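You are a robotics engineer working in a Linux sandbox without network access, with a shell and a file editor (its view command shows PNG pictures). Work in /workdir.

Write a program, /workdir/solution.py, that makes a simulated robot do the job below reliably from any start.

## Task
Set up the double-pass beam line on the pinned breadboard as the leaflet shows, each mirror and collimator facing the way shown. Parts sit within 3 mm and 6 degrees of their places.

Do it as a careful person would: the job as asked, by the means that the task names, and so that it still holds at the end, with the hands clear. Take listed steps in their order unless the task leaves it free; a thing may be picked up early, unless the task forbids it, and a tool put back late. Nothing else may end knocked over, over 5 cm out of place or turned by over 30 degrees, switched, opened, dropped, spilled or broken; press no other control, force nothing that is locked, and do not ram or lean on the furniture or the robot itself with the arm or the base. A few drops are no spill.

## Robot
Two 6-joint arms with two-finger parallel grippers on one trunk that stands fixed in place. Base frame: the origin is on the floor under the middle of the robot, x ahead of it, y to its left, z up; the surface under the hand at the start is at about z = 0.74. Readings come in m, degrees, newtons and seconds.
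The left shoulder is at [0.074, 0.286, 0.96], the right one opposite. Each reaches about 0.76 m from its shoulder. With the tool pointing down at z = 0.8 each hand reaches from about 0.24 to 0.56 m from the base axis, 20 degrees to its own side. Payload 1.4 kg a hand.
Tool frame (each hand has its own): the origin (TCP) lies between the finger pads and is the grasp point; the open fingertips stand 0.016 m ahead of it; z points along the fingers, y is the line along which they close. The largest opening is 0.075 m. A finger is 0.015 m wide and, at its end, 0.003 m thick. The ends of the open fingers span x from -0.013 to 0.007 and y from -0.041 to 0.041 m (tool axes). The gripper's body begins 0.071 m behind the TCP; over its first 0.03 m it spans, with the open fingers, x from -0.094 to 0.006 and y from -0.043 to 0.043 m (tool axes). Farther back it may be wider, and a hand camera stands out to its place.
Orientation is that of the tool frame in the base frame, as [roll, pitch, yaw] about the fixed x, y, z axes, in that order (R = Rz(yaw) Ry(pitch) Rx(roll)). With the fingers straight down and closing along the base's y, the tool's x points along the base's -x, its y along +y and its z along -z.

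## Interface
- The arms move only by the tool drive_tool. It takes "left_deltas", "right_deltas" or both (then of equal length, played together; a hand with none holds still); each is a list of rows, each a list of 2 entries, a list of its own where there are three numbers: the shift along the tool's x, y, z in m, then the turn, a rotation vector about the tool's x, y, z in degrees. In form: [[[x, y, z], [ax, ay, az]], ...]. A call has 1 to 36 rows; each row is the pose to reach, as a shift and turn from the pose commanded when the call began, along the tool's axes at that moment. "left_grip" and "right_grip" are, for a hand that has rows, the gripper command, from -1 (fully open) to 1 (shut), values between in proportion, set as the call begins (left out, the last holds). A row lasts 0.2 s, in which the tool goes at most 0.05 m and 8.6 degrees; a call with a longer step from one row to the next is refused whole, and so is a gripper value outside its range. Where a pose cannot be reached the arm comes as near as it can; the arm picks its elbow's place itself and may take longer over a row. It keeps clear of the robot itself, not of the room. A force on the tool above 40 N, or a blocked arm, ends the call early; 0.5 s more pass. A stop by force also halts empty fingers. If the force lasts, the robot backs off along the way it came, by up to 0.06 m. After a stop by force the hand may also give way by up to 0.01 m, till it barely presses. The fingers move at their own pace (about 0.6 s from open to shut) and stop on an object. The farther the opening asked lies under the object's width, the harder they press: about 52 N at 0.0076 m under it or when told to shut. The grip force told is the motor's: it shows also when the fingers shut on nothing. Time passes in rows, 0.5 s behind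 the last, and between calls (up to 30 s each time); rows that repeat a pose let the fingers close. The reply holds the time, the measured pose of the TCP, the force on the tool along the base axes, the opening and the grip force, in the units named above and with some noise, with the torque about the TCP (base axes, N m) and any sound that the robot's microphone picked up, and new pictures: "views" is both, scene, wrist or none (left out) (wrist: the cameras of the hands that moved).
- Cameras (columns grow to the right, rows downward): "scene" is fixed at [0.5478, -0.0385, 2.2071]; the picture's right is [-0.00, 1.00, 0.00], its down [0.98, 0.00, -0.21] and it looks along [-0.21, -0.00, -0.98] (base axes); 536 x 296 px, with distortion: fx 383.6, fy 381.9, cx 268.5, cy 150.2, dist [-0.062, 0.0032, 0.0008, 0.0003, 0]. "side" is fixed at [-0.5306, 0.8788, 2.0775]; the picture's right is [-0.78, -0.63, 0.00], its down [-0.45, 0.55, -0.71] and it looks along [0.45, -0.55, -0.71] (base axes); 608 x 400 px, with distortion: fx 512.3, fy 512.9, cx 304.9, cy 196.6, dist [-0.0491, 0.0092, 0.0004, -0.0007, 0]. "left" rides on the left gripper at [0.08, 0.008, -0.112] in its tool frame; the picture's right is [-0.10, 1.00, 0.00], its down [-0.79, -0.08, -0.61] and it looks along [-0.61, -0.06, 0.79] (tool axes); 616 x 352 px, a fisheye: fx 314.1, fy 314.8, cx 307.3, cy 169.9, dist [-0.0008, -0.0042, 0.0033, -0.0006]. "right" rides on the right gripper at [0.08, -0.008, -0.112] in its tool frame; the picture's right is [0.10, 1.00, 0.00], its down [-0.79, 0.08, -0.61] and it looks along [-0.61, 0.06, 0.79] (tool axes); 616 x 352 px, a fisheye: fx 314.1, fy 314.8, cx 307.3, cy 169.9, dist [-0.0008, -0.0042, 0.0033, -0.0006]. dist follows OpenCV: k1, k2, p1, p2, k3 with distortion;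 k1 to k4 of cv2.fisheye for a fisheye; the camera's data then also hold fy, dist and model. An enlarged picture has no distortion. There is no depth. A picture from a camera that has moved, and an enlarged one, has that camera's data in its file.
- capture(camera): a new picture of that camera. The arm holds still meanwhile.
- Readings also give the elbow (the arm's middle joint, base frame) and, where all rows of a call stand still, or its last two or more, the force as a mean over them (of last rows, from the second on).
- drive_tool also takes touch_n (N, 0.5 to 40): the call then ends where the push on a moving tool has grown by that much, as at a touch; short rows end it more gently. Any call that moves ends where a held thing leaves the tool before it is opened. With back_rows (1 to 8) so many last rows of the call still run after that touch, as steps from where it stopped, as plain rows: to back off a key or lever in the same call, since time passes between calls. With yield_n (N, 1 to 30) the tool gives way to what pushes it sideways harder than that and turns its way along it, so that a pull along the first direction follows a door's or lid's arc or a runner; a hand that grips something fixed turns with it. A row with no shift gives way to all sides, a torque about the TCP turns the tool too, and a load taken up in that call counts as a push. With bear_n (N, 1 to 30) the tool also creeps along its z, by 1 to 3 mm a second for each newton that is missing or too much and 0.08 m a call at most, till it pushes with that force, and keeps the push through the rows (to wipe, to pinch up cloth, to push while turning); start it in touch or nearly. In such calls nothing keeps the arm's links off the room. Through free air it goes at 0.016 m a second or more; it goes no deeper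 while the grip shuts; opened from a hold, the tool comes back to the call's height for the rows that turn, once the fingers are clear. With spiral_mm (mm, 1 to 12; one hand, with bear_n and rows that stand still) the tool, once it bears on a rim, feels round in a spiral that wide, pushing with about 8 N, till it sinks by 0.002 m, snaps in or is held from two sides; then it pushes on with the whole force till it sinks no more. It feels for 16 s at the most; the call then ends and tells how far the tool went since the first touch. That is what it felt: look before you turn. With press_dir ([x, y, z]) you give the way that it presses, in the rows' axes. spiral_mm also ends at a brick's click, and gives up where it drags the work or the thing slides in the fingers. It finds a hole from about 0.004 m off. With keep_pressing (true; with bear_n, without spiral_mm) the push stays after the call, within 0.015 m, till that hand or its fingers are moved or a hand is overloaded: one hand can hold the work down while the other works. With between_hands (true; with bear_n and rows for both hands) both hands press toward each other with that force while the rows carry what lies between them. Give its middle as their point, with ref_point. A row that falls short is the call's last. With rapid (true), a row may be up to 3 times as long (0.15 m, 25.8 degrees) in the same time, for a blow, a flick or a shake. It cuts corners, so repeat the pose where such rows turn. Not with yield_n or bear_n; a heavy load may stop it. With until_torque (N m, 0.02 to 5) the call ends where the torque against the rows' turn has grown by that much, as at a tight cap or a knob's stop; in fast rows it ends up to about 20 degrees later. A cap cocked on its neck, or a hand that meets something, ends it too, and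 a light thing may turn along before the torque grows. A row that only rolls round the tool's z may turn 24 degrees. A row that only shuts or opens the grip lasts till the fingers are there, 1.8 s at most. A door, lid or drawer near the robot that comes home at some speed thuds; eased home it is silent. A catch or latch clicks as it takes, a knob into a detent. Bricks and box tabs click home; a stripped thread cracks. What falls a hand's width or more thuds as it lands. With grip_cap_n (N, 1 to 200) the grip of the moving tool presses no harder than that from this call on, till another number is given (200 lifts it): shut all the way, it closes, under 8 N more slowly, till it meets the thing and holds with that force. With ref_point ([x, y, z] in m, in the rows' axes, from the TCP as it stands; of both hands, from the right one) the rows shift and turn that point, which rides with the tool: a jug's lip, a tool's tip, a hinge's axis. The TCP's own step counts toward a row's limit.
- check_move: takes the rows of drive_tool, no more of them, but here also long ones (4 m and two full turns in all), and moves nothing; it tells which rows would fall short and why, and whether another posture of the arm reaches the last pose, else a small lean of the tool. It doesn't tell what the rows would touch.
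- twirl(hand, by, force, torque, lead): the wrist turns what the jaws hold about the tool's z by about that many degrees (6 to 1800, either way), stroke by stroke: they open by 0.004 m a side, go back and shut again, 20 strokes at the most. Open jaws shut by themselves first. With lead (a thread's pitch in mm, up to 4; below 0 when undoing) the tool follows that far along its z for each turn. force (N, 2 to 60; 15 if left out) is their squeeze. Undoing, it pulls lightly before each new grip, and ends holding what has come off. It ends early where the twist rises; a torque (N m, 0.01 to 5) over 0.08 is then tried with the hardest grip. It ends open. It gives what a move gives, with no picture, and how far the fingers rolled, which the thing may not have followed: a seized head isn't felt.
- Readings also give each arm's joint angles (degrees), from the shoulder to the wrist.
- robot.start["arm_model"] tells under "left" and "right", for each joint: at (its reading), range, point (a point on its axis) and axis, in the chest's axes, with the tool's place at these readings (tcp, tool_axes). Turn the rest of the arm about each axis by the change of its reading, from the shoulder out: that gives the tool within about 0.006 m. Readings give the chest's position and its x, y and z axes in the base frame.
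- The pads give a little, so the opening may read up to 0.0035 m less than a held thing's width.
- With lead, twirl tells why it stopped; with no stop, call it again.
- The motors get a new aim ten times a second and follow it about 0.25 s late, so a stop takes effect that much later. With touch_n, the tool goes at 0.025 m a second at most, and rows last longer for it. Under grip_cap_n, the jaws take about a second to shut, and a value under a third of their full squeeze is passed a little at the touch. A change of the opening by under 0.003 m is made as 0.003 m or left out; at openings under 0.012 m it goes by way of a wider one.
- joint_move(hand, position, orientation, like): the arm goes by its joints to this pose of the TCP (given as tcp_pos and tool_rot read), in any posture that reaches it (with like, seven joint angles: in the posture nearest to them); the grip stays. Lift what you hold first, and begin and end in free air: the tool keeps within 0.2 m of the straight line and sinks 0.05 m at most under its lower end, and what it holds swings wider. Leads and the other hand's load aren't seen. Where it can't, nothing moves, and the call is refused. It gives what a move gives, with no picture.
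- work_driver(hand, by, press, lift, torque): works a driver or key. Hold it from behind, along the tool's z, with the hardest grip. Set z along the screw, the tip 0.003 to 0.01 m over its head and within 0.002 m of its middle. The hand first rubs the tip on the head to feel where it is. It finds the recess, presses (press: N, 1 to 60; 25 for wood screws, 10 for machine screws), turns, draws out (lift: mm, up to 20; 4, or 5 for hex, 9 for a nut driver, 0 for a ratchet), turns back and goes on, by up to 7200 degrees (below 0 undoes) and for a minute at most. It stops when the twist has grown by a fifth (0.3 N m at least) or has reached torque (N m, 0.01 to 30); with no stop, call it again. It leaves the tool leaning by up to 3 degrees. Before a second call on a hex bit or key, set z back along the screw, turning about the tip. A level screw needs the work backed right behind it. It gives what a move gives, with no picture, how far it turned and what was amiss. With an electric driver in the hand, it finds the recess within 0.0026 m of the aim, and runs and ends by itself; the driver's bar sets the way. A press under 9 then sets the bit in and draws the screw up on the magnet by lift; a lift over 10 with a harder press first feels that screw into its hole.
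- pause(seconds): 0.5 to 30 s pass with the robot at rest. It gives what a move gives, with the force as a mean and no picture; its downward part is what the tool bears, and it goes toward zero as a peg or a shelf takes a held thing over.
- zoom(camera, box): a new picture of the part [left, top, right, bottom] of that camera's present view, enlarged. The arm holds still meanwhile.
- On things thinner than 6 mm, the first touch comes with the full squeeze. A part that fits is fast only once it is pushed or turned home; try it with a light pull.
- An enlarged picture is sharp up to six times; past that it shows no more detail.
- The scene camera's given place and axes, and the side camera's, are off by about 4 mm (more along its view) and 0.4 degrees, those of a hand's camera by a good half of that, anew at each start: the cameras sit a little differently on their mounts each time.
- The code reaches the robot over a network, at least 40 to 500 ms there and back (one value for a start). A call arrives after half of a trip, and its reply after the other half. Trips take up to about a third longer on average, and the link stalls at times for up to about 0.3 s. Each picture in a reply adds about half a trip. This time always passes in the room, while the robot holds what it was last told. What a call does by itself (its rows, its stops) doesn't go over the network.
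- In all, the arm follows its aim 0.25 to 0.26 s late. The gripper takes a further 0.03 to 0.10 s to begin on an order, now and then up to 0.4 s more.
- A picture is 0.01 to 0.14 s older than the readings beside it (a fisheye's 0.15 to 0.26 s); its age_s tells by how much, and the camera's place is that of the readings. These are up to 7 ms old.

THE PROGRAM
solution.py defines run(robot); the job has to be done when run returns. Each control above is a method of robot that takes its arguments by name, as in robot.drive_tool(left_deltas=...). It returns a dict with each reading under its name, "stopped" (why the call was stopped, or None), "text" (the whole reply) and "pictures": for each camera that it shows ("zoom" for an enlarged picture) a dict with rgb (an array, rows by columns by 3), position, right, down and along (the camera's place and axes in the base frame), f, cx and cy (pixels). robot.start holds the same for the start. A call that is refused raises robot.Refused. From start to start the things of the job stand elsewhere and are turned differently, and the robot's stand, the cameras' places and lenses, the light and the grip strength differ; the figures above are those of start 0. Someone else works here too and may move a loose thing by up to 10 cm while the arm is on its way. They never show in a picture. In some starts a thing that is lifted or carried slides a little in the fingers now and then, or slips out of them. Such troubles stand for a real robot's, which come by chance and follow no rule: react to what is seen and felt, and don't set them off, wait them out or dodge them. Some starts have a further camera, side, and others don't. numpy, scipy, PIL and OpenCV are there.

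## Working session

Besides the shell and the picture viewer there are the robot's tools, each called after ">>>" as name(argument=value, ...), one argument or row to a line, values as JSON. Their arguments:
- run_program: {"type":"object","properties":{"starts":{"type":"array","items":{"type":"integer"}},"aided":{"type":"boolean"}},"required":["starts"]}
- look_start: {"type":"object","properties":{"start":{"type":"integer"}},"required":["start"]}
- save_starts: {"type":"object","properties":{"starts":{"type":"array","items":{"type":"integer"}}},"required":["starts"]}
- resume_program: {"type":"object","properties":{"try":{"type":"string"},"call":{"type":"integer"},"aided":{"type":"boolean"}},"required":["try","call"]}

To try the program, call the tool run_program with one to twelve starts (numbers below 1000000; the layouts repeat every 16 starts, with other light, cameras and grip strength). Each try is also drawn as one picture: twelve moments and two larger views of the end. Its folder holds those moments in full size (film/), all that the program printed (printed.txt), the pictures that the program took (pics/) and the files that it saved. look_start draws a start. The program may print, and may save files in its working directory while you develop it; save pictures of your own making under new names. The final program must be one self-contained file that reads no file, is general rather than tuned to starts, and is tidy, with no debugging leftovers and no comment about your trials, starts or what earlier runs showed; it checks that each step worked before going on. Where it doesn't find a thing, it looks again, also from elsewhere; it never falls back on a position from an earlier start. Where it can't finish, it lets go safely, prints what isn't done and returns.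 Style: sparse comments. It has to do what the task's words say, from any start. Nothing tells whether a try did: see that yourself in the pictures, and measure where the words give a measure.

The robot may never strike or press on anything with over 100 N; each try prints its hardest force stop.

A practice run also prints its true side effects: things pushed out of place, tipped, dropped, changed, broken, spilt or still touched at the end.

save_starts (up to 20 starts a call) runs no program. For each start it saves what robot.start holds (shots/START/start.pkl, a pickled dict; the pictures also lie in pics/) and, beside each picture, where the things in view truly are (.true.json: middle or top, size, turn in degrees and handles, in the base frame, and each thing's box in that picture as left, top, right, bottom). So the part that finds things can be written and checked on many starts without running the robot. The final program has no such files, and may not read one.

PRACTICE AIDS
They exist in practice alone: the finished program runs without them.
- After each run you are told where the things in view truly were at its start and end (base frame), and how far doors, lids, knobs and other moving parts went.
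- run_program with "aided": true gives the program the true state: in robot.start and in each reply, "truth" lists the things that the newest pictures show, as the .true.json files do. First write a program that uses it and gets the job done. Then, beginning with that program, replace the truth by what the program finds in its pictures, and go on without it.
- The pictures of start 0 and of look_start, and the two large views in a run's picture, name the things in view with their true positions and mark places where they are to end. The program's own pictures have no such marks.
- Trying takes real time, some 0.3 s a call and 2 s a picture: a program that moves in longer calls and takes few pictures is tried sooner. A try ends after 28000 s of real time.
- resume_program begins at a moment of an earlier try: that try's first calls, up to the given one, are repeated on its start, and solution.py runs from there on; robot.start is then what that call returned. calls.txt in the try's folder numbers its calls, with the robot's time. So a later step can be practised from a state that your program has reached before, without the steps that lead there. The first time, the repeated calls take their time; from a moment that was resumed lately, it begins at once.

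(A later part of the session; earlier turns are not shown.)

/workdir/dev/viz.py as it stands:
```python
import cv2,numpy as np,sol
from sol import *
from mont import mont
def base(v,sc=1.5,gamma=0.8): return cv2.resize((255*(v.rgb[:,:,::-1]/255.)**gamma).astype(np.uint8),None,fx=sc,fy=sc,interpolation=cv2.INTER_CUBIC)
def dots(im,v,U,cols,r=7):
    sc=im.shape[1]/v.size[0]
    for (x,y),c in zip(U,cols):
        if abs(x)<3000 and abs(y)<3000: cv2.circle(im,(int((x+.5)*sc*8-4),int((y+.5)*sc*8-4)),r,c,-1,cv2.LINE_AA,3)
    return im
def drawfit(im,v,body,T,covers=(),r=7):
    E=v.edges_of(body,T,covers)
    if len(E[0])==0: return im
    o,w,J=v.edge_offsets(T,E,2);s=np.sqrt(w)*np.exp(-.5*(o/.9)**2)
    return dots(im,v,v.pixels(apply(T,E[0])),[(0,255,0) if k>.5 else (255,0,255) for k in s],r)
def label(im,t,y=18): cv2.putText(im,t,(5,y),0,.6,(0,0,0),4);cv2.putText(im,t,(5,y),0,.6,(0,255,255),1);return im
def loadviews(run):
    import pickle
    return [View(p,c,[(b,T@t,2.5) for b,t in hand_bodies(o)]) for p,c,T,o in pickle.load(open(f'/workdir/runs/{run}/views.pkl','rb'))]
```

```bash
cd /workdir; cat src/p4a*.py src/p4b*.py
```

```text
# ---------------------------------------------------------------- seeing

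class View:
    def __init__(self, picture, camera, hand):
        self.rgb, self.f, self.middle = picture['rgb'], picture['f'], np.array([picture['cx'], picture['cy']])
        self.camera, self.hand = camera, hand
        self.size = np.array(self.rgb.shape[1::-1])
        self.image = cv2.GaussianBlur(np.sqrt(self.rgb.astype(np.float32) / 255 + 0.02), (0, 0), 0.8)
        self.grain = 1.3 * np.percentile(norm(self.image[::4, 2::4][:, :99] - self.image[::4, ::4][:, :99]), 30) / 2

    @property
    def eye(self):
        return self.camera[:3, 3]

    @cached_property
    def white(self):
        """The bench's colour."""
        colours = self.rgb[::4, ::4].reshape(-1, 3).astype(np.float32)
        light = colours.min(1)
        low, high = np.percentile(light, (65, 90))
        return np.median(colours[(light >= low) & (light <= high)], 0) + 1

    def move(self, T):
        self.camera, self.hand = T @ self.camera, [(body, T @ at, margin) for body, at, margin in self.hand]

    def pixels(self, P):
        C = apply(inv(self.camera), P)
        return self.middle + self.f * C[..., :2] / np.maximum(C[..., 2:], 1)

    def on_level(self, u, z):
        """The points at height z that show at these pixels."""
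        ray = np.insert((u - self.middle) / self.f, 2, 1, -1) @ self.camera[:3, :3].T
        return self.eye + ray * (z - self.eye[2]) / np.minimum(ray[..., 2:], -0.05)

    def scale(self, point):
        return self.f / max(apply(inv(self.camera), point)[2], 30)

    def shows(self, P, covers=(), border=5):
        u = self.pixels(P)
        inside = ((u > border) & (u < self.size - 1 - border)).all(1)
        inside[inside] = ~hidden(P[inside], self.eye, list(covers) + self.hand)
        return inside

    def sample(self, u, image=None):
        u = np.asarray(u, np.float32)
        return cv2.remap(self.image if image is None else image, u[..., 0], u[..., 1], cv2.INTER_LINEAR,
                         borderMode=cv2.BORDER_REPLICATE)

    def edges_of(self, body, T, covers=()):
        P, D, kind = body.seen_edges(apply(inv(T), self.eye))
        keep = self.shows(apply(T, P), covers)
        return P[keep], D[keep], kind[keep]

    def edge_offsets(self, T, edges, reach):
        """How far the picture's edges lie from a body's, how clear they are, and the slopes by its pose."""
        P, D, kind = edges
        u = self.pixels(apply(T, P))
        along = unit(self.pixels(apply(T, P + 0.1 * D)) - u)
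        across = np.c_[-along[:, 1], along[:, 0]]
        reach = int(np.ceil(reach)) + 1
        line = u[:, None] + np.arange(-reach - 4, reach + 5)[:, None] * across[:, None]
        lanes = np.array([self.sample(line + k * along[:, None]) for k in (-2, 0, 2)])
        profile = lanes.mean(0)
        step = norm(profile[:, 5:-3] - profile[:, 3:-5]) / 2
        red = profile[..., 0]
        if reach > 9:
            red = np.where(kind[:, None] == Body.RED_LINE, red - profile[..., 1], red)
        ridge = np.maximum(red[:, 4:-4] - np.maximum(red[:, :-8], red[:, 8:]), 0) + 0.3 * (
            red[:, 4:-4] - (red[:, 3:-5] + red[:, 5:-3]) / 2)
        response = np.where(kind[:, None] >= Body.LINE, np.where(ridge > 0.015, ridge / 2.5, 0), step)
        inner, offsets = response[:, 1:-1], np.arange(1 - reach, reach)
        merit = (np.minimum(inner, 0.03) + 0.15 * inner) * np.exp(-(offsets / reach) ** 2)
        merit *= (inner >= response[:, :-2]) & (inner >= response[:, 2:]) & (inner > self.grain)
        rows, best = np.arange(len(u)), merit.argmax(1)
        low, peak, high = (response[rows, best + k] for k in range(3))
        offset = offsets[best] + np.clip(0.5 * (low - high) / np.minimum(low - 2 * peak + high, -1e-9), -0.5, 0.5)
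        askew = norm(lanes[2, rows, best + 5] - lanes[0, rows, best + 5]) / 4
        weight = np.clip((peak - 1.5 * askew - self.grain) / 0.02, 0, 1) * (merit[rows, best] > 0)
        seen = inv(self.camera) @ T
        C = apply(seen, P)
        slope = np.c_[across, -(across * C[:, :2]).sum(1) / C[:, 2]] * (self.f / C[:, 2:]) @ seen[:3, :3]
        return offset, weight, np.c_[slope, np.cross(P, slope) * RAD]


class Fit:
    """The pose of a body that best explains the edges in a view."""

    def __init__(self, view, body, start, doubt, reaches, covers=(), expected=None):
        self.T, self.score, self.count, self.cov = start, 0.0, 0, doubt
        expected, prior = start if expected is None else expected, inv(doubt)
        for k, reach in enumerate(reaches):
            if k % 3 == 0:
                edges = view.edges_of(body, self.T, covers)
            fine = ((edges[2] == Body.LINE) & (reach > 9)) | ((edges[2] == Body.CREASE) & (reach > 6))
            used = [column[~fine] for column in edges]
            if len(used[0]) < 12:
                self.score = 0.0
                return
            offset, weight, J = view.edge_offsets(self.T, used, reach)
            trust = np.where(used[2] == Body.CREASE, 0.4, 1.0)
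            x, strayed = np.zeros(6), untwist(inv(expected) @ self.T)
            for _ in range(4):
                w = trust * weight / (1 + ((offset - J @ x) / max(0.6, 0.3 * reach)) ** 2) ** 2 / max(1, reach / 2) ** 2
                information = J.T @ (J * w[:, None])
                x = np.linalg.solve(information + prior, J.T @ (w * offset) - prior @ strayed)
            self.T = self.T @ twist(x)
            self.cov = inv(information + np.eye(6) * 1e-4)
            self.support = np.sqrt(weight) * np.exp(-0.5 * ((offset - J @ x) / 1.1) ** 2)
            self.score, self.count, self.edges = np.average(self.support, weights=trust), len(offset), used


def narrowing(reach):
    reaches = [2, 2]
    while reaches[0] < reach:
        reaches.insert(0, reaches[0] * 1.4)
    return reaches


def board_guesses(view, span):
    """Poses within span of the origin where a dark plate with red lines shows."""
    cell, half = 3.0, np.array([105, 219])
    axes = [np.arange(-n, n + 1) * cell for n in ((half + span) // cell).astype(int)]
    P = np.stack([*np.meshgrid(*axes, indexing='ij'), np.zeros((len(axes[0]), len(axes[1])))], -1)
    valid = view.shows(P.reshape(-1, 3)).reshape(P.shape[:2])
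    colour = view.sample(view.pixels(P))
    dark = np.clip((0.8 - colour.mean(2) / np.percentile(view.image, 80)) / 0.08, -1, 1) * valid
    redness = view.image[..., 0] - view.image[..., 1]
    redness = cv2.dilate(cv2.morphologyEx(redness, cv2.MORPH_TOPHAT, np.ones((7, 7))), np.ones((5, 5)))
    red = np.clip(view.sample(view.pixels(P), redness) / 0.05 - 0.4, 0, 1) * (dark > 0)
    x, y = np.meshgrid(*[np.arange(-n, n + 1) * cell for n in half // cell], indexing='ij')
    found = []
    for yaw in range(-12, 13, 3) if span > 100 else (-3, 0, 3):
        u, v, _ = np.moveaxis(apply(turn('z', -yaw), np.stack([x, y, 0 * x], -1)), -1, 0)
        outside = np.maximum(abs(u) - 79, abs(v) - 194)
        plate = np.where(outside < 0, 0.4 + 0.6 * (outside > -20), -1.0 * (outside < 20))
        beam = sum(np.exp(-(np.maximum(abs(u - (a[0] + b[0]) / 2) - abs(a[0] - b[0]) / 2, 0) ** 2 + np.maximum(
            abs(v - (a[1] + b[1]) / 2) - abs(a[1] - b[1]) / 2, 0) ** 2) / 50) for a, b in BEAM)
        match = sum(cv2.matchTemplate(a.astype(np.float32), b.astype(np.float32), cv2.TM_CCORR)
                    for a, b in ((dark, plate), (red, 6 * beam)))
        i, j = np.unravel_index(match.argmax(), match.shape)
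        centre = (np.array([i, j]) - (np.array(match.shape) - 1) / 2) * cell
        found.append((match[i, j], shift(*centre) @ turn('z', yaw)))
    return [T for _, T in sorted(found, key=lambda f: -f[0])[:2]]


def fit_board(view, doubt, covers=()):
    """The board's fit in a view, or None."""
    def attempt(start, reach):
        fit = Fit(view, BOARD, start, doubt, narrowing(reach * view.scale(start[:3, 3])), covers)
        if not fit.score:
            return []
        _, directions, kinds = fit.edges
        lines = [fit.support[(kinds == Body.LINE) & (abs(directions[:, k]) > 0.9)] for k in (0, 1)]
        return [fit] if all(len(line) > 8 and line.mean() > 0.45 for line in lines) else []

    sure = np.sqrt(doubt.diagonal()[:3].sum())
    fits = attempt(np.eye(4), 2 * sure + 2) if sure < 6 else []
    if not fits or fits[0].score < 0.75:
        for start, reach in product(board_guesses(view, 50), (6, 14)):
            fits += attempt(start, reach)
    return max(fits, key=lambda fit: fit.score, default=None)


class Overhead:
    """The fixed camera above the bench."""

    def __init__(self, robot, arms):
        self.robot, self.arms, self.lens = robot, arms, robot.start['pictures']['scene']
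        self.stand = arms[0].stand

    def look(self, point, width):
        """An enlarged picture of a square of the bench."""
        C = apply(inv(self.stand @ picture_pose(self.lens)), point)
        shape = np.array(self.lens['rgb'].shape[1::-1])
        size = (shape * min(width * self.lens['f'] / C[2] / shape[1], 1)).astype(int)
        centre = (self.lens['cx'], self.lens['cy']) + self.lens['f'] * C[:2] / C[2]
        corner = np.clip(centre - size / 2, 0, shape - size).round().astype(int)
        picture = self.robot.zoom(camera='scene', box=[*corner.tolist(), *(corner + size).tolist()])['pictures']['zoom']
        return View(picture, self.stand @ picture_pose(picture), [c for arm in self.arms for c in arm.covers(12)])


# ---------------------------------------------------------------- finding things

def paint_maps(colours):
    """How well colours, relative to the bench's, match each paint."""
    hue, saturation, value = np.moveaxis(cv2.cvtColor(np.float32(colours), cv2.COLOR_RGB2HSV), -1, 0)
    warm = np.clip((saturation - 0.09) / 0.1, 0, 1) * np.clip((value - 0.35) / 0.15, 0, 1)
    cool = np.clip((saturation - 0.25) / 0.12, 0, 1)
    maps = [(cool if 90 < h < 330 else warm) * np.clip((22 - abs((hue - h + 180) % 360 - 180)) / 10, 0, 1)
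            for h in HUES.values()]
    dull = np.clip((0.55 - saturation) / 0.2, 0, 1)
    return np.array(maps + [dull * np.clip((0.78 - value) / 0.25, 0, 1), dull * np.clip((value - 0.25) / 0.2, 0, 1)])


def gradients(image):
    gx, gy = (cv2.Sobel(image, -1, *order, scale=0.125) for order in ((1, 0), (0, 1)))
    xx, yy, xy = (gx * gx).sum(2), (gy * gy).sum(2), (gx * gy).sum(2)
    return np.sqrt(xx + yy), np.arctan2(2 * xy, xx - yy) / 2


def level_doubt(T, *sigmas):
    """A covariance given along the world's axes, in those of the pose."""
    R = np.kron(np.eye(2), T[:3, :3])
    return R.T @ spread(*sigmas) @ R


class Sighting:
    """A part fitted to a view, judged by its edges and paints."""

    def __init__(self, view, name, start, doubt, reach, covers=()):
        kind, scale = KINDS[name], view.scale(start[:3, 3])
        self.fit = fit = Fit(view, kind.body, start, doubt, narrowing(reach * scale), covers)
        self.name, self.T, self.score = name, fit.T, 0.0
        eye = apply(inv(fit.T), view.eye)
        P, paints = kind.seen_spots(eye)
        shown = view.shows(apply(fit.T, P), covers)
        if fit.score and shown.sum() > 3:
            P, paints = apply(fit.T, P[shown]), paints[shown]
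            match = paint_maps(view.sample(view.pixels(P)[None], view.rgb) / view.white)[paints, 0, range(len(P))]
            paint = min((match[paints == k].sum() + 2) / ((paints == k).sum() + 3) for k in set(paints))
            places, _, kinds = fit.edges
            weights = np.where(kinds == Body.CREASE, 0.4, 1) * np.where(places[:, 2] > 8.5, 1, 0.4)
            share = fit.count / len(kind.body.seen_edges(eye)[0])
            self.score = np.average(fit.support, weights=weights) * min(paint / 0.35, 1) * min(share / 0.35, 1)


def recognise(view, point, stances, covers=(), span=22):
    """The best sightings of parts whose middle is near the point; stances tells for each name how it may stand."""
    n, scale, centre = span + 48, view.scale(point), view.pixels(point)
    steps = np.arange(-n, n + 0.1, 0.5) * scale
    grid = centre + np.stack(np.meshgrid(steps, steps), -1)
    patch = view.sample(grid, cv2.GaussianBlur(view.image, (0, 0), max(0.2 * scale, 0.3)))
    strength, angle = gradients(patch)
    strength = np.clip((strength - 1.5 * np.percentile(strength, 30)) / 0.012, 0, 1)
    clues = [cv2.dilate(strength * np.cos(angle - k * np.pi / 8) ** 8, np.ones((5, 5)))[::2, ::2] for k in range(8)]
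    clues = np.vstack([clues, paint_maps(view.sample(grid[::2, ::2], view.rgb) / view.white)]) - 0.4
    behind = view.on_level(grid[::6, ::6], TABLE)
    shown = view.shows(behind.reshape(-1, 3), covers).reshape(behind.shape[:2])
    clues *= cv2.resize(np.float32(shown), clues.shape[1:])
    windows = np.lib.stride_tricks.sliding_window_view(np.float32(clues), (2 * span + 1,) * 2, axis=(1, 2))
    found = []
    for name, poses in stances.items():
        kind, matches = KINDS[name], []
        for T in poses:
            middle = apply(T, kind.body.centre)
            T = shift(*(view.on_level(centre, middle[2]) - middle)) @ T
            eye = apply(inv(T), view.eye)
            P, D, _ = (column[::2] for column in kind.body.seen_edges(eye))
            along = view.pixels(apply(T, P + D)) - view.pixels(apply(T, P))
            Q, paints = kind.seen_spots(eye)
            maps = np.r_[(np.round(np.arctan2(along[:, 0], -along[:, 1]) * 8 / np.pi) % 8).astype(int), paints + 8]
            weights = np.r_[norm(along) / scale, np.where(paints == PAINTS.index('metal'), 0.15, 0.8)]
            u = np.clip((view.pixels(apply(T, np.vstack([P, Q]))) - centre) / scale + 48, 0, 96).round().astype(int)
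            merit = np.tensordot(np.float32(weights), windows[maps, u[:, 1], u[:, 0]], 1) / weights.sum() ** 0.5
            row, column = np.unravel_index(merit.argmax(), merit.shape)
            moved = view.on_level(centre + (np.array([column, row]) - span) * scale, middle[2])
            matches.append((merit.max(), name, shift(*(moved - apply(T, kind.body.centre))) @ T))
        kept = []
        for match in sorted(matches, key=lambda m: -m[0]):
            if len(kept) < 3 and all(norm(untwist(inv(other[2]) @ match[2])[3:]) > 30 for other in kept):
                kept.append(match)
        found += kept
    found.sort(key=lambda m: -m[0])
    slack = (3, 4, 4) if on_board(point, 20) else (1, 0.5, 0.5)
    sightings = [Sighting(view, name, T, level_doubt(T, 3, 3, *slack, 8), 2.5, covers)
                 for merit, name, T in found[:6] if merit > 0.65 * found[0][0] > 0]
    strength *= cv2.resize(np.float32(shown), strength.shape) > 0.9
    for sighting in sightings:
        body, (inside, drawn) = KINDS[sighting.name].body, np.zeros((2, *strength.shape), np.uint8)
        corners, edges = (((view.pixels(apply(sighting.T, P)) - centre) / scale + n) * 2
                          for P in (body.corners, body.seen_edges(apply(inv(sighting.T), view.eye))[0]))
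        cv2.fillConvexPoly(inside, cv2.convexHull(np.int32(corners)), 1)
        drawn[tuple(np.int32(edges.round().clip(0, len(drawn) - 1)).T[::-1])] = 1
        near = cv2.dilate(inside, np.ones((21, 21))) * strength ** 2
        sighting.explained = (near * (cv2.distanceTransform(1 - drawn, cv2.DIST_L2, 3) < 3.5)).sum() / (near.sum() + 50)
    return sorted(sightings, key=lambda s: -s.score * s.explained ** 0.5)


class Clutter:
    """Where a view shows something on the bench or the board that is not accounted for."""

    def __init__(self, view, covers):
        x, y = np.meshgrid(np.arange(-250, 300, 1.5), np.arange(-358, 400, 1.5), indexing='ij')
        P = np.stack([x, y, 0 * x + TABLE / 2], -1)
        plan = cv2.medianBlur(view.sample(view.pixels(P)), 5)
        edges = cv2.dilate(np.clip(gradients(plan)[0] / 0.015 - 0.6, 0, 1), np.ones((2, 2)))[::2, ::2]
        self.view, self.points, plan = view, P[::2, ::2], plan[::2, ::2]
        outside = np.maximum(abs(x) - 79, abs(y) - 194)[::2, ::2]
        shown = view.shows(self.points.reshape(-1, 3), covers).reshape(outside.shape)
        board = shown & (outside < -7)
        self.busy = edges * (shown & (outside > 9))
        if board.any():
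            self.busy[board] = np.clip(norm(plan[board] - np.median(plan[board], 0)) / 0.1 - 1, 0, 1)
        self.open = view.shows(self.points.reshape(-1, 3), border=25 * view.scale((0, 0, 0))).reshape(outside.shape)
        self.explain(covers)

    def explain(self, covers):
        busy = self.busy > 0
        self.busy[busy] *= self.view.shows(self.points[busy], [(body, T, 6) for body, T, _ in covers])

    def dismiss(self, point):
        self.open &= norm(self.points - self.view.on_level(self.view.pixels(point), TABLE / 2)) > 15

    def spot(self, least):
        density = cv2.GaussianBlur(self.busy, (0, 0), 4.5, borderType=cv2.BORDER_CONSTANT)
        density *= (density >= cv2.dilate(density, np.ones((5, 5)))) & self.open
        point = self.points[np.unravel_index(density.argmax(), density.shape)]
        return self.view.on_level(self.view.pixels(point), TABLE + 15) if density.max() > least else None


def locate_leaflet(view):
    """The pose of the middle of the leaflet's lower edge, from its dark pictures on the white sheet; or None."""
    y, height = (a.ravel() for a in np.meshgrid(np.arange(-204.0, 205, 8), np.arange(6.0, 125, 7)))
    depth = np.max([[cv2.pointPolygonTest(np.float32(outline), p, True) for p in zip(y, height)]
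                    for outline in LEAFLET_PICTURES], 0)
    weights = np.where(depth > 0, -1 / (depth > 0).sum(), 1 / (depth <= 0).sum())
    P = apply(turn('y', LEAFLET_SLOPE), np.c_[0 * y, y, height])
    light = cv2.GaussianBlur(view.image.mean(2), (0, 0), 2 * view.scale((200, 0, 50)))
    best = np.array([200.0, 0, 0])
    for span, step in (((72, 240, 21), (8, 12, 3)), ((10, 15, 4), (2, 3, 1))):
        offsets = np.array(list(product(*[np.arange(-a, a + 1, b) for a, b in zip(span, step)])))
        poses = turn('z', best[2] + offsets[:, 2])
        poses[:, :3, 3] = (best + offsets) * (1, 1, 0) + (0, 0, TABLE)
        contrast = np.concatenate([view.sample(view.pixels(apply_each(some, P)), light) @ weights
                                   for some in np.array_split(poses, 20)])
        best = best + offsets[contrast.argmax()]
    return poses[contrast.argmax()] if contrast.max() > 0.12 else None
```

```bash
cd /workdir; cat src/p5*.py src/p6*.py
```

```text
# ---------------------------------------------------------------- planning

CRUISE = 75.0
NOTHING = np.zeros((0, 3))
BOWS = sorted((np.array([0, -a, b, c, 0, 0]) for a in (0, 3, 7, 12, 20, 30) for b in (-12, -5, 0, 8, 20)
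               for c in (-10, 0, 12)), key=norm)
ORDER = [range(len(FAR_ROW)), range(len(FAR_ROW), PINNED), range(PINNED, len(STATIONS))]
# A grasp with a skew comes down askew and turns the part as it closes.
Carry = namedtuple('Carry', 'cost arm part grasp width goal station skew', defaults=(None, 0))


class Bench:
    """What is known to stand where, and which moves that leaves free."""

    def __init__(self, arms):
        self.arms, self.parts, self.rack, self.mistakes = arms, [], {}, []
        self.leaflet = (leaflet_stand(600), shift(150, 0, TABLE))

    def seated(self, station):
        return next((part for part in self.parts if part.station == station), None)

    def add(self, part, least):
        """Notes a part if it was seen clearly enough, and more clearly than one too many of its kind."""
        if part.score < least or any(part.name == other.name and norm(part.middle - other.middle) < 12
                                     and part.score < other.score + 0.1 for other in self.mistakes):
            return False
        if part.name not in self.missing():
            rival = min((other for other in self.parts if other.name == part.name), key=lambda other: other.score)
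            if rival.score > part.score or rival.station is not None:
                return False
            self.parts.remove(rival)
        self.parts.append(part)
        self.note_slot(part)
        return True

    def note_slot(self, part):
        if part.name in HOLDER_OF and part.T[2, 2] > 0.95 and abs(part.T[2, 3] - RACK_FLOOR) < 3 and not on_board(part.middle):
            self.rack[part.name] = shift(*part.T[:2, 3], RACK_FLOOR) @ turn('z', 90)

    def missing(self):
        names = [name for name, _ in STATIONS]
        for part in self.parts:
            names.remove(part.name)
        return sorted(set(names))

    def stances(self, name, point, tipped):
        """How a part may stand or lie near a point."""
        kind, level = KINDS[name], shift(z=2 if on_board(point, 5) else TABLE)
        if name in HOLDER_OF:
            poses = [shift(z=8 if on_board(point) else RACK_FLOOR) @ turn('z', -90)]
        else:
            poses = list(level @ turn('z', np.arange(0, 180 if kind.twofold else 360, 12)))
        if tipped:
            poses += [T for rest in kind.rests for T in level @ turn('z', np.arange(0, 360, 12)) @ rest]
        return poses

    def bodies(self, *skipped):
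        return [(part.kind.body, part.T) for part in self.parts if part not in skipped] + [
            (RACK_POSTS, T) for T in self.rack.values()]

    def covers(self, *skipped):
        return [(body, T, 1.5) for body, T in self.bodies(*skipped)]

    def gap(self, arm, poses, points):
        """How far points carried at these tool poses stay from the furniture and the robot's own stand."""
        P = apply_each(poses, points)
        stand, where = self.leaflet
        gaps = [FIXTURES.distance(P), stand.distance(apply(inv(where), P)) - 5, apply(inv(arm.stand), P)[..., 0] - 140]
        return np.min(gaps, 0).min(-1)

    def hover(self, T, load=NOTHING):
        """How far to rise from a tool pose before moving sideways."""
        return max(CRUISE - apply(T, np.vstack([hand_points(40), load]))[:, 2].min(), 20)

    def spare(self, arm, part, where, grasp, width, skew=0):
        """How much wider than the part the hand can open at a grasp; 0 if it does not fit there."""
        T = turned(where, skew) @ grasp
        if arm.room(arm.above(arm.solve(T)[0], self.hover(T) + 15)) < 3:
            return 0
        others = [apply(at, body.skin) for body, at in self.bodies(part) if norm(at[:3, 3] - T[:3, 3]) < 220]
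        clouds = [(apply(inv(T), np.vstack(others + [NOTHING])), 3.5), (apply(inv(T) @ where, part.kind.body.skin), 1.5)]
        down = -300 * T[2, :3]
        for spare in (32, 24) if skew else (16, 12, 8):
            opening = round(width + spare)
            hand = hand_bodies(opening) + [(CAMERA, np.eye(4))]
            if self.gap(arm, T[None], hand_points(opening))[0] > 0.5 and not any(
                    body.blocks(P - at[:3, 3], P - at[:3, 3] + down, margin).any()
                    for body, at in hand for P, margin in clouds):
                return spare
        return 0

    def tightness(self, *args):
        spare = self.spare(*args)
        return max(16 - spare, 0) ** 2 / 80 if spare else np.inf

    def strain(self, arm, poses):
        """A cost for working at tool poses; infinite out of reach."""
        room = arm.solve(poses)[1]
        lean = np.arcsin(-poses[..., 2, 0]) / RAD
        cost = ((lean - 10) / 40) ** 2 + 3 * np.maximum(1 - room / 28, 0) ** 2
        return np.where((room > 6) & (poses[..., 2, 2] < -0.45), cost, np.inf)

    def cheapest(self, carries, tries):
        """The best of these carries whose hand fits where it lets go."""
        best = None
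        for carry in sorted(carries, key=lambda carry: carry.cost)[:tries]:
            if best and carry.cost >= best.cost:
                break
            cost = carry.cost + self.tightness(carry.arm, carry.part, carry.goal, carry.grasp, carry.width)
            if cost < (best.cost if best else np.inf):
                best = carry._replace(cost=cost)
        return best

    def usable(self, part, places, skew=0):
        """For each arm, the costs of all grasps at the best of these places."""
        grasps, widths, _ = part.grasps
        costs = {}
        for arm in self.arms:
            cost = np.array([self.strain(arm, turned(where, skew) @ grasps) for where in places])
            for i, k in np.argwhere(np.isfinite(cost)):
                cost[i, k] += self.tightness(arm, part, places[i], grasps[k], widths[k], skew)
            costs[arm] = cost.min(0)
        return costs

    def direct(self, part, station):
        grasps, widths, prices = part.grasps
        carries = []
        for arm, goal in product(self.arms, self.goals(station)):
            cost = prices + 0.5 * self.strain(arm, part.T @ grasps) + self.strain(arm, goal @ grasps)
            for k in np.argsort(cost)[:20]:
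                if np.isfinite(cost[k]):
                    total = cost[k] + self.tightness(arm, part, part.T, grasps[k], widths[k]) + part.dislike(arm, grasps[k])
                    carries += [Carry(total, arm, part, grasps[k], widths[k], goal, station)] * int(np.isfinite(total))
        return self.cheapest(carries, 80)

    def free_spots(self, part):
        """Upright poses on the open bench or, for a frame, in empty slots, with a cost for each."""
        spots = np.array(list(product(range(-200, 131, 15), range(-310, 341, 15), [TABLE])), float)
        gap = np.minimum(np.maximum(abs(spots[:, 0]) - 79, abs(spots[:, 1]) - 194),
                         self.leaflet[0].distance(apply(inv(self.leaflet[1]), spots)) - 30)
        for body, T in self.bodies(part):
            gap = np.minimum(gap, norm((spots - apply(T, body.centre))[:, :2]) - (45 if body is RACK_POSTS else 25))
        order = np.argsort(-gap)
        spots = thin_out(np.c_[spots, gap][order][gap[order] > 42] * (1, 1, 0, 1e-3), 55)
        found = [(shift(x, y, TABLE) @ R, max(65 - gap * 1e3, 0) / 40) for x, y, _, gap in spots
                 for R in turn('z', np.arange(0, 180 if part.kind.twofold else 360, 22.5))]
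        if part.name in HOLDER_OF:
            frames = [other.T[:3, 3] for other in self.parts if other.name in HOLDER_OF]
            found = [(T, cost + 5) for T, cost in found] + [
                (T @ turn('z', yaw), 0) for _, T in self.slots() for yaw in (0, 180)
                if norm(np.array(frames) - T[:3, 3]).min() > 15]
        return np.reshape([T for T, _ in found], (-1, 4, 4)), np.array([cost for _, cost in found])

    def slots(self):
        """What can take a frame, and where the frame then stands."""
        return [(part, part.T @ shift(z=8)) for part in self.parts if part.name == 'holder' and part.station is not None]

    def detour(self, part, station):
        """The first of two or more carries, to a spot on the bench from which the station is easier."""
        spots, crowding = self.free_spots(part)
        upright = Part(part.name, np.eye(4))
        grasps, _, prices = upright.grasps
        onward = np.full(len(spots), 20.0)
        self.parts.remove(part)
        for arm, cost in self.usable(upright, self.goals(station)).items():
            for k in np.flatnonzero(np.isfinite(cost)):
                onward = np.minimum(onward, cost[k] + prices[k] + self.strain(arm, spots @ grasps[k]))
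        self.parts.append(part)
        way = norm(spots[:, :2, 3] - part.T[:2, 3]) + norm(spots[:, :2, 3] - STATIONS[station][1][:2, 3])
        grasps, widths, prices = part.grasps
        for skews in ((0,), (15, -15), (30, -30)):
            carries = []
            for skew in skews:
                for arm, cost in self.usable(part, [part.T], skew).items():
                    for k in np.flatnonzero(np.isfinite(cost)):
                        total = 0.5 * (cost[k] + prices[k] + self.strain(arm, spots @ grasps[k]))
                        total += onward + crowding + way / 600 + part.dislike(arm, grasps[k])
                        carries += [Carry(total[i], arm, part, grasps[k], widths[k], spots[i], None, skew)
                                    for i in np.argsort(total)[:25] if np.isfinite(total[i])]
            if best := self.cheapest(carries, 200):
                return best

    def walled_in(self, part):
        """Whether the part would be hard to get at with the board filled."""
        ghosts = [Part(*STATIONS[k]) for k in range(PINNED) if not self.seated(k)]
        self.parts += ghosts
        costs = self.usable(part, [part.T])
        del self.parts[len(self.parts) - len(ghosts):]
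        return min(cost.min(initial=np.inf) for cost in costs.values()) > 3

    def next_carry(self):
        """Parts behind the board come forward first; then the far row, the near row and the frames go on."""
        loose = [part for part in self.parts if part.station is None and part.carries < 7]
        wanted = [[(part, k) for k in group for part in loose if part.name == STATIONS[k][0] and not self.seated(k)
                   and (k < PINNED or self.seated(HOLDER_OF[part.name]))] for group in ORDER]
        for part, station in dict(wanted[0] + wanted[1]).items():
            if part.middle[0] > 60 and not part.carries and self.walled_in(part):
                if carry := self.detour(part, station):
                    return carry
        for pairs in wanted:
            carries = [self.direct(*pair) for pair in pairs]
            best = min(filter(None, carries), key=lambda carry: carry.cost, default=None)
            if pairs is wanted[-1] and None in carries:
                best = self.detour(*pairs[carries.index(None)]) or best
            if best and best.cost > 4 and best.station is not None:
                other = self.detour(best.part, best.station)
                return other if other and other.cost + 1 < best.cost else best
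            if best := best or next(filter(None, (self.detour(*pair) for pair in pairs)), None):
                return best

    def goals(self, station):
        name, T = STATIONS[station]
        return [T, T @ turn('z', 180)] if KINDS[name].twofold else [T]
# ---------------------------------------------------------------- the job

class Job:
    def __init__(self, robot):
        self.arms = [Arm(robot, name, shift(-500, 0, -750)) for name in ('right', 'left')]
        self.overhead, self.bench = Overhead(robot, self.arms), Bench(self.arms)
        self.active, self.carries = None, 0

    @staticmethod
    def rest_angles(arm):
        return backward(arm.side, shift(160, 570 * arm.side, 1000) @ tool_down(70 * arm.side))[0]

    def find_board(self):
        for arm in self.arms:
            arm.jump(self.rest_angles(arm))
        first = self.overhead.stand
        for guess in board_guesses(self.overhead.look((0, 0, 0), 950), 220):
            self.overhead.stand = inv(guess) @ first
            fit = fit_board(self.overhead.look((0, 0, 0), 320), spread(15, 15, 7, 0.4, 0.4, 3))
            if fit:
                self.overhead.stand = inv(fit.T) @ self.overhead.stand
                board = inv(self.overhead.stand)
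                for arm in self.arms:
                    arm.stand = inv(shift(*board[:2, 3], 750) @ turn('z', heading(board)))
                return fit
        raise Trouble('the breadboard was not found')

    def find_leaflet(self):
        for look in (lambda: self.look_at((200, 0, 60), 440, 350), lambda: self.overhead.look((220, 0, 60), 560)):
            if (view := look()) and (T := locate_leaflet(view)) is not None:
                self.bench.leaflet = (leaflet_stand(215), T)
                return
            self.park()

    def search(self, view, closer, fallen):
        """Adds the missing parts that show in a view, taking a closer look at each candidate."""
        bench = self.bench
        clutter = Clutter(view, bench.covers() + [(*bench.leaflet, 0)])
        while (point := clutter.spot(0.12 if fallen else 0.25)) is not None:
            doubtful = [part for part in bench.parts if part.score < 0.58 and not fallen]
            stances = {name: bench.stances(name, point, fallen) for name in bench.missing() + [p.name for p in doubtful]}
            if not stances:
                return
            found = recognise(closer(point), point, stances, bench.covers()) if fallen or not on_board(point) else []
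            if found and bench.add(Part(found[0].name, found[0].T, found[0].score), 0.5 if fallen else 0.44):
                clutter.explain(bench.covers())
            else:
                clutter.dismiss(point)

    def survey(self, near=(0, 0, 0)):
        """Looks for all parts whose place is not known: from above, then with the hands' cameras."""
        def nearest_first(xs, ys):
            return sorted(product(xs, ys, [0]), key=lambda point: norm(np.subtract(point, near)))

        self.park()
        for fallen, tile in product((False, True), nearest_first((-130, 130), (-240, 20, 280))):
            if self.bench.missing() or not fallen:
                self.search(self.overhead.look(tile, 460), lambda point: self.overhead.look(point, 190), fallen)
        for spot in nearest_first((-180, -60, 60, 170), range(-290, 351, 128)):
            if self.bench.missing() and (view := self.look_at(spot, 330, 280)):
                self.search(view, lambda point: view, True)

    def look_at(self, point, distance, size):
        """A picture of a point from whichever hand gets there, or None."""
        arms = self.arms[::-1] if point[1] > 0 else self.arms
        for further, arm, lean, yaw in product((0, 60, 120), arms, (0, 15, -15, 30, 45), (0, -30, 30)):
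            q = self.viewpoint(arm, point, distance + further, yaw, lean)
            if q is not None:
                self.travel(arm, q, opening=0)
                return arm.look(size, point)

    def travel(self, arm, q, opening=None):
        """Goes to these joint angles, in a bow if the hand or its load would not stay clear otherwise."""
        if self.active not in (None, arm):
            self.park()
        self.active = arm
        points = np.vstack([hand_points(round(max(arm.opening, opening or 0))), arm.load.points if arm.load else NOTHING])
        path = np.array([arm.q] + arm.line(arm.q, q))
        swell = np.sin(np.pi * np.linspace(0, 1, len(path))) ** 2

        def margins(way):
            poses = arm.tool(way)
            return np.c_[apply_each(poses, points)[..., 2].min(1), self.bench.gap(arm, poses, points), arm.room(way)]

        extra = min(len(path), 20) * swell[:, None] * (1, 0.5, 0)
        needed = np.minimum(margins(path[[0, -1]]).min(0), (CRUISE, 20, 10)) - 3 + extra
        best = None
        for bow in BOWS:
            way = path + swell[:, None] * bow
            lack = (needed - margins(way)).max()
            if not best or lack < best[0]:
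                best = (lack, way)
            if lack <= 0:
                break
        arm.follow(best[1][1:], opening)

    def park(self):
        if self.active:
            self.travel(self.active, self.rest_angles(self.active))
        self.active = None

    def viewpoint(self, arm, target, distance, yaw, lean, roll=0):
        """Joint angles from which the target shows just ahead of the fingers, or None."""
        T = tool_down(yaw, lean, roll)
        ray = (T @ arm.eye)[:3, :3] @ unit(np.array([0, -0.25, 1]))
        T[:3, 3] = np.asarray(target) - distance * ray - (T @ arm.eye)[:3, 3]
        q, room = arm.solve(T)
        clear = apply(T, hand_points(0))[:, 2].min() > CRUISE + 20 and self.bench.gap(arm, T[None], hand_points(0))[0] > 25
        return q if clear and room > 20 else None

    def sight_board(self, arm, view):
        """Fits the board, calibrates the arm with it and corrects the view."""
        fit = fit_board(view, arm.board_doubt(), self.bench.covers())
        if fit:
            arm.learn(inv(view.camera) @ fit.T, fit.cov)
            view.move(inv(fit.T))
        return fit

    def calibrate(self, arm):
        """Looks at the board from many postures, first from afar."""
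        rng = np.random.default_rng(0)
        options = []
        for _ in range(600):
            target = (rng.uniform(-20, 20), rng.uniform(-130, 130), 0)
            distance, yaw = rng.uniform(230, 370), rng.uniform(-100, 100)
            q = self.viewpoint(arm, target, distance, yaw, rng.uniform(-20, 35), rng.uniform(-20, 20))
            if q is not None:
                options.append((q, distance - 2 * abs(yaw)))
        options = np.array([q for q, ease in sorted(options, key=lambda o: -o[1])])
        chosen = [0]
        for _ in range(24):
            self.travel(arm, options[chosen[-1]], opening=0)
            self.sight_board(arm, arm.look(280))
            if len(arm.sightings) >= 12:
                return
            gaps = norm((options[:, None] - options[chosen]) * (1.5, 1.5, 1, 1, 1.5, 0.6)).min(1)
            chosen.append(int(gaps[:max(len(options) * len(chosen) // 4, 1)].argmax()))
        raise Trouble(f'the {arm.name} arm does not see the breadboard well enough')
```

```bash
cd /workdir; cat src/p7*.py; cat dev/drive.py dev/rec.py dev/dump.py dev/sub.py build.py
```

```text
    def overlook(self, arm, q, point):
        """Joint angles above these from which a point shows well."""
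        for nod in range(0, 40, 3):
            look = q + (0, 0, 0, nod, 0, 0)
            look = arm.above(look, self.bench.hover(arm.tool(look)))
            seen = apply(inv(arm.tool(look) @ arm.eye), point)
            if -seen[1] < 0.3 * seen[2] or arm.room(look) < 8:
                break
        return look

    def sight(self, view, part, slack):
        """The best sighting of a part near its known pose, whichever way it faces."""
        starts = [part.T] if part.kind.twofold else [part.T, part.T @ turn('z', 180)]
        doubt = level_doubt(part.T, slack, slack, 3, 2, 2, 2 * slack)
        return max((Sighting(view, part.name, T, doubt, slack, self.bench.covers(part)) for T in starts),
                   key=lambda sighting: sighting.score)

    def locate(self, arm, part):
        """Looks at a loose part and notes its pose; it is struck off if it is not there."""
        bench, view = self.bench, arm.look(280, part.middle)
        best = self.sight(view, part, 4)
        if best.score < 0.6:
            names = {other.name for other in bench.parts if other.station is None} | set(bench.missing())
            stances = {name: bench.stances(name, part.middle, name == part.name) for name in sorted(names)}
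            found = recognise(view, part.middle, stances, bench.covers(part))
            best = max([best] + found[:1], key=lambda sighting: sighting.score)
        if best.score < 0.45 or best.name != part.name:
            bench.parts.remove(part)
            bench.mistakes.append(part)
            bench.add(Part(best.name, best.T, best.score), 0.55)
            raise Trouble(f'the {part.name} is not where it was seen')
        change = untwist(inv(part.T) @ best.T)
        part.T, part.score = best.T, max(best.score, part.score)
        bench.note_slot(part)
        return norm(change[:3]) < 10 and norm(change[3:]) < 12

    def pick(self, carry):
        """Takes the part up; False if it stands so differently that the carry has to be planned anew."""
        arm, part, bench = carry.arm, carry.part, self.bench

        def target():
            return turned(part.T, carry.skew) @ carry.grasp

        spare = bench.spare(arm, part, part.T, carry.grasp, carry.width, carry.skew)
        self.travel(arm, self.overlook(arm, arm.solve(target())[0], part.middle), carry.width + spare)
        if not self.locate(arm, part):
            return False
        for attempt in range(4):
            q, room = arm.solve(target())
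            if room < 1:
                return False
            arm.lower(q, bench.hover(target()))
            near = self.locate(arm, part)
            error = untwist(inv(target()) @ arm.tool())
            if near and norm(error[:3]) < 1.5 + 0.5 * attempt and norm(error[3:]) < 3 + attempt:
                break
            arm.rise(bench.hover(arm.tool()))
            if not near:
                return False
        else:
            raise Trouble(f'the fingers did not get round the {part.name}')
        arm.grip(0)
        if not arm.holds(carry.width):
            arm.grip(carry.width + spare)
            raise Trouble(f'the {part.name} was not gripped squarely')
        hold = inv(arm.tool()) @ turned(part.T, carry.skew)
        arm.load = Load(part, shift(y=inv(carry.grasp)[1, 3] - hold[1, 3]) @ hold, carry.width)
        arm.rise(bench.hover(arm.tool(), arm.load.points))
        return True

    def sight_load(self, arm, view):
        """Sees how the part sits in the fingers."""
        load, tool = arm.load, view.camera @ inv(arm.eye)
        if not arm.holds(load.width):
            raise Trouble(f'the {load.part.name} has slipped')
        doubt, best = level_doubt(load.hold, 5, 1.5, 5, 1.5, 8, 1.5), None
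        for x, z, angle in sorted(product((0, -6, 6), (0, -5, 5, 10), (0, -12, 12, -25, 25)), key=norm):
            start = tool @ shift(x, 0, z) @ turn('y', angle) @ load.hold
            sighting = Sighting(view, load.part.name, start, doubt, 3)
            if not best or sighting.score > best.score + 0.02:
                best = sighting
            if best.score > 0.65:
                break
        if best.score < 0.4:
            raise Trouble(f'the {load.part.name} is not seen in the fingers')
        load.hold, load.part.T = inv(tool) @ best.T, best.T

    def sight_goal(self, arm, goal):
        """Looks at the load and the board; tells by what the arm's pose has to be corrected."""
        part = arm.load.part
        view = arm.look(280, apply(arm.tool() @ arm.load.hold, (0, 0, 10)))
        self.sight_load(arm, view)
        if not self.sight_board(arm, view):
            return None
        correction = view.camera @ inv(arm.tool() @ arm.eye)
        part.T = correction @ arm.tool() @ arm.load.hold
        for holder, slot in self.bench.slots():
            if norm(slot[:3, 3] - goal[:3, 3]) < 5:
                doubt = level_doubt(holder.T, 0.6, 0.6, 0.1, 0.1, 0.1, 1)
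                sighting = Sighting(view, holder.name, holder.T, doubt, 1.5, self.bench.covers(holder))
                if sighting.score > 0.45:
                    correction = holder.T @ inv(sighting.T) @ correction
        return correction

    def check_fit(self, arm, goal):
        load = arm.load
        if arm.solve(goal @ inv(load.hold))[1] < 2 or not self.bench.spare(arm, load.part, goal, inv(load.hold), load.width):
            raise Trouble(f'the {load.part.name} has shifted too much in the fingers')

    def seat(self, arm, goal):
        """Lines the load up just over the pins or the slot, and lets it down until it is home."""
        load, bench = arm.load, self.bench
        entry = POST_HEIGHT if load.part.name in HOLDER_OF else PIN_HEIGHT
        ends = np.array([(0, s * (13 if load.part.name in HOLDER_OF else 21.5), 0) for s in (1, -1)])
        correction = np.eye(4)
        for attempt in range(9):
            q = arm.solve(inv(correction) @ shift(z=entry) @ goal @ inv(load.hold))[0]
            q = arm.swung(q, 5, load.foot)
            arm.lower(q, bench.hover(arm.tool(q), load.points))
            if (seen := self.sight_goal(arm, goal)) is not None:
                correction = seen
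                now = correction @ arm.tool() @ load.hold
                over = arm.swung(arm.q, goal[2, 3] + entry - now[2, 3], load.foot)
                coming = correction @ arm.tool(over) @ load.hold
                miss = norm((apply(coming, ends) - apply(goal, ends))[:, :2]).max()
                if miss < 0.7 + 0.1 * attempt and coming[2, 2] > np.cos(2.5 * RAD) and self.press(arm, goal, over, entry):
                    return
            arm.rise(bench.hover(arm.tool(), load.points))
            self.check_fit(arm, goal)
        raise Trouble(f'the {load.part.name} did not go home')

    def press(self, arm, goal, over, entry):
        inside = arm.swung(over, -2, arm.load.foot)
        arm.follow(list(np.linspace(arm.q, inside, 9)[1:]) + arm.line(inside, arm.above(inside, -entry - 1, arm.load.foot), 0.25))
        self.sight_goal(arm, goal)
        return is_home(arm.load.part.T, goal)

    def put(self, arm, goal):
        """Carries the load over and sets it down."""
        load, bench = arm.load, self.bench
        T = goal @ inv(load.hold)
        self.travel(arm, arm.above(arm.solve(T)[0], bench.hover(T, load.points)))
        self.sight_load(arm, arm.look(280, apply(arm.tool() @ load.hold, (0, 0, 10))))
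        self.check_fit(arm, goal)
        if on_board(goal[:3, 3]):
            self.seat(arm, goal)
        else:
            T = shift(z=-3) @ goal @ inv(load.hold)
            arm.lower(arm.solve(T)[0], bench.hover(T, load.points))
        arm.grip(load.width + min(max(bench.spare(arm, load.part, goal, inv(load.hold), load.width), 8), 12))
        load.part.T, arm.load = goal, None
        arm.rise(bench.hover(arm.tool()))

    def confirm(self, arm, part, station):
        """Looks whether a part that was let go sits at its station."""
        if arm.room(q := self.overlook(arm, arm.above(arm.q, -30), part.middle)) > 3:
            self.travel(arm, q)
        view = arm.look(280, part.middle)
        self.sight_board(arm, view)
        self.judge(part, station, self.sight(view, part, 2))

    def judge(self, part, station, sighting):
        home = [goal for goal in self.bench.goals(station) if is_home(sighting.T, goal)]
        if sighting.score < 0.4:
            self.bench.parts.remove(part)
        part.T, part.station = (home[0], station) if home else (sighting.T, None)
        part.score = 1.0 if home else sighting.score

    def put_aside(self, arm):
        load = arm.load
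        spots, costs = self.bench.free_spots(load.part)
        grasp = inv(load.hold)
        costs = costs + self.bench.strain(arm, spots @ grasp) + norm(spots[:, :3, 3] - arm.tool()[:3, 3]) / 600
        carry = self.bench.cheapest([Carry(cost, arm, load.part, grasp, load.width, spot)
                                     for cost, spot in zip(costs, spots) if np.isfinite(cost)], 200)
        self.put(arm, carry.goal)

    def recover(self, arm):
        """Gets the hand up and empty."""
        arm.rise(self.bench.hover(arm.tool(), arm.load.points if arm.load else NOTHING))
        if arm.stopped:
            arm.jump(arm.q)
        if arm.load and arm.holds(arm.load.width):
            self.put_aside(arm)
        elif arm.load:
            self.bench.parts.remove(arm.load.part)
            arm.load = None

    def perform(self, carry):
        arm, part = carry.arm, carry.part
        part.carries += 1
        try:
            if self.pick(carry):
                self.put(arm, carry.goal)
                if carry.station is not None:
                    self.confirm(arm, part, carry.station)
        except Trouble as trouble:
            print(trouble)
            part.failures.append((arm, carry.grasp))
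            self.recover(arm)
        if part not in self.bench.parts:
            self.survey(part.middle)

    def work(self):
        self.find_board()
        for arm in self.arms:
            self.calibrate(arm)
        self.find_leaflet()
        self.survey()
        while self.carries < 60 and (carry := self.bench.next_carry()):
            self.carries += 1
            self.perform(carry)
        self.park()


def run(robot):
    Job(robot).work()
"""development wrapper: logs the job's steps, draws its sightings"""
from rec import *
import sol,os
from sol import *
from viz import *
def hook(cls,name,after):
    f=getattr(cls,name)
    def g(*a,**k):
        try: out=f(*a,**k)
        except Trouble as e: say(f'!! {name}: {e}');raise
        after(out,*a,**k);return out
    setattr(cls,name,g)
S={}
def say(*a): print(f"[{S['r'].n} {time.time()-S['t']:.0f}s]",*a,file=S['log'],flush=True)
def setup(r,logname='log.txt'):
    S.update(r=r,t=time.time(),log=open(logname,'w'))
    from t6 import desc
    hook(Bench,'next_carry',lambda c,b: say('\n== CARRY',desc(c) if c else None))
    hook(Job,'survey',lambda o,j,*a: say('survey missing',j.bench.missing(),[(p.name[:6],*p.T[:2,3].round().astype(int).tolist(),round(heading(p.T)),round(float(p.score),2)) for p in j.bench.parts if p.station is None]))
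    hook(Job,'find_leaflet',lambda o,j: say('leaflet',untwist(j.bench.leaflet[1])))
    hook(Job,'calibrate',lambda o,j,a: say('cal',a.name,a.cal[:6],a.cal[18:24],np.abs(a.board_errors(a.cal,a.sightings)).mean(0)))
    f=Job.sight
    def sight(j,view,part,slack):
        o=f(j,view,part,slack);say(f' sight {part.name} {o.score:.2f}',untwist(inv(part.T)@o.T),'z',o.T[2,3].round(1));return o
    Job.sight=sight
    hook(Arm,'lower',lambda o,a,q,h: say(' lower err',a.q-q,'mm',(a.tool()@inv(a.tool(q))@np.r_[a.tool(q)[:3,3],1])[:3]-a.tool(q)[:3,3]))
    hook(Arm,'grip',lambda o,a,w: say(f' grip {w:.0f} -> {a.opening:.1f}'))
    g=Job.sight_load
    def sl(j,arm,view):
        h=arm.load.hold;g(j,arm,view);s=Sighting(view,arm.load.part.name,arm.load.part.T,spread(1,1,1,1,1,1),1);say(f' load {s.score:.2f} moved',untwist(arm.load.hold@inv(h)))
    Job.sight_load=sl
    hook(Job,'sight_board',lambda o,j,a,v: len(a.sightings)>12 and say(' board',(f'{o.score:.2f} n{o.count}',untwist(o.T).round(2).tolist(),np.sqrt(o.cov.diagonal()).round(2).tolist()) if o else None))
    hook(Job,'sight_goal',lambda o,j,a,goal: say(' off goal',untwist(inv(goal)@a.load.part.T),'corr',None if o is None else apply(o,goal[:3,3])-goal[:3,3]))
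    hook(Job,'press',lambda o,*a: say(' PRESS',o))
    hook(Job,'judge',lambda o,j,p,k,s: say(' JUDGE',p.name,k,p.station,round(float(s.score),2)))
    for n in('pick','put','seat','locate','recover'): hook(Job,n,lambda *a:None)
def run(robot):
    r=Rec(robot);setup(r)
    try: sol.run(r)
    except Exception: say(traceback.format_exc());print('CRASH',traceback.format_exc()[-300:])
    say('end; robot time',round(r.t))
import pickle,time,sys,traceback,numpy as np
np.set_printoptions(precision=2,suppress=True,linewidth=200)
class Rec:
    def __init__(s,r): s.r=r;s.start=r.start;s.Refused=r.Refused;s.f=open('calls.pkl','wb');pickle.dump(r.start,s.f);s.n=0;s.truth=r.start.get('truth');s.t=0
    def __getattr__(s,name):
        def call(**kw):
            t=time.time()
            try: out=getattr(s.r,name)(**kw)
            except s.Refused as e:
                pickle.dump((name,kw,('refused',str(e))),s.f);raise
            s.t+=time.time()-t
            s.n+=1;pickle.dump((name,kw,out),s.f);s.f.flush()
            if out.get('truth'): s.truth=out['truth']
            return out
        return call
class Refused(Exception): pass
class Replay:
    Refused=Refused
    def __init__(s,run): s.f=open(f'/workdir/runs/{run}/calls.pkl','rb');s.start=pickle.load(s.f);s.n=0;s.truth=s.start.get('truth')
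    def __getattr__(s,name):
        def call(**kw):
            n,k,out=pickle.load(s.f);s.n+=1;s.kw=k
            assert n==name,(s.n,n,name)
            if isinstance(out,tuple): raise Refused(out[1])
            if out.get('truth'): s.truth=out['truth']
            return out
        return call
"""replays a run and stores every close sighting: (call, what, name, picture, camera, tool, opening, T, others)"""
from drive import *
def dump(run):
    r=Replay(run);D=[];j=Job(r)
    def keep(what,view,part,T):
        a=j.active;D.append(dict(n=r.n,what=what,name=part.name,pic=dict(rgb=view.rgb,f=view.f,cx=view.middle[0],cy=view.middle[1]),view=view,tool0=view.camera@inv(a.eye),cam0=view.camera.copy(),opening=a.opening,T=T,others=[(p.name,p.T,p.station) for p in j.bench.parts if p is not part]))
    f=Job.sight
    def sight(j,view,part,slack):
        o=f(j,view,part,slack);keep('seated' if slack<3 else 'loose',view,part,o.T);return o
    Job.sight=sight
    g=Job.sight_load
    def sl(j,arm,view): g(j,arm,view);keep('held',view,arm.load.part,arm.load.part.T)
    Job.sight_load=sl
    try: j.work()
    except Exception as e: print(r.n,repr(e)[:200])
    for d in D:
        v=d.pop('view');M=v.camera@inv(d.pop('cam0'));d.update(camera=v.camera,tool=M@d.pop('tool0'),T=M@d['T'],board=not np.allclose(M,np.eye(4)) or d['what']=='seated')
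    pickle.dump(D,open(f'/workdir/runs/{run}/views.pkl','wb'));print(len(D))
def views(run):
    D=pickle.load(open(f'/workdir/runs/{run}/views.pkl','rb'))
    for d in D: d['view']=View(d['pic'],d['camera'],[(b,d['tool']@t,2) for b,t in hand_bodies(d['opening'])]);d['covers']=[(KINDS[n].body,T,1.5) for n,T,_ in d['others']]
    return D
def crop(d,T=None,sc=3,w=200,draw=True):
    v=d['view'];T=d['T'] if T is None else T;b=KINDS[d['name']].body;im=base(v,sc,0.75)
    if draw: drawfit(im,v,b,T,d['covers'],9)
    c=(v.pixels(apply(T,b.corners)).min(0)+v.pixels(apply(T,b.corners)).max(0))/2*sc;h=int(w*sc/2)
    return cv2.getRectSubPix(im,(2*h,2*h),tuple(c.round()+.5))
if __name__=='__main__': dump(sys.argv[1])
def sub(f,a,b):
    f='/workdir/src/'+[n for n in __import__('os').listdir('/workdir/src') if n.startswith(f)][0]
    s=open(f).read();assert s.count(a)==1,(f,a,s.count(a));open(f,'w').write(s.replace(a,b))
def cut(f,a,b,new):
    f='/workdir/src/'+[n for n in __import__('os').listdir('/workdir/src') if n.startswith(f)][0]
    s=open(f).read();assert s.count(a)==1,(f,a,s.count(a));i=s.index(a);j=s.index(b,i+1) if b else len(s);open(f,'w').write(s[:i]+new+s[j:])
import sys,glob
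src=''.join(open(f).read() for f in sorted(glob.glob('/workdir/src/p*.py')))
open('/workdir/dev/sol.py','w').write(src)
if 'final' in sys.argv: open('/workdir/solution.py','w').write(src)
```

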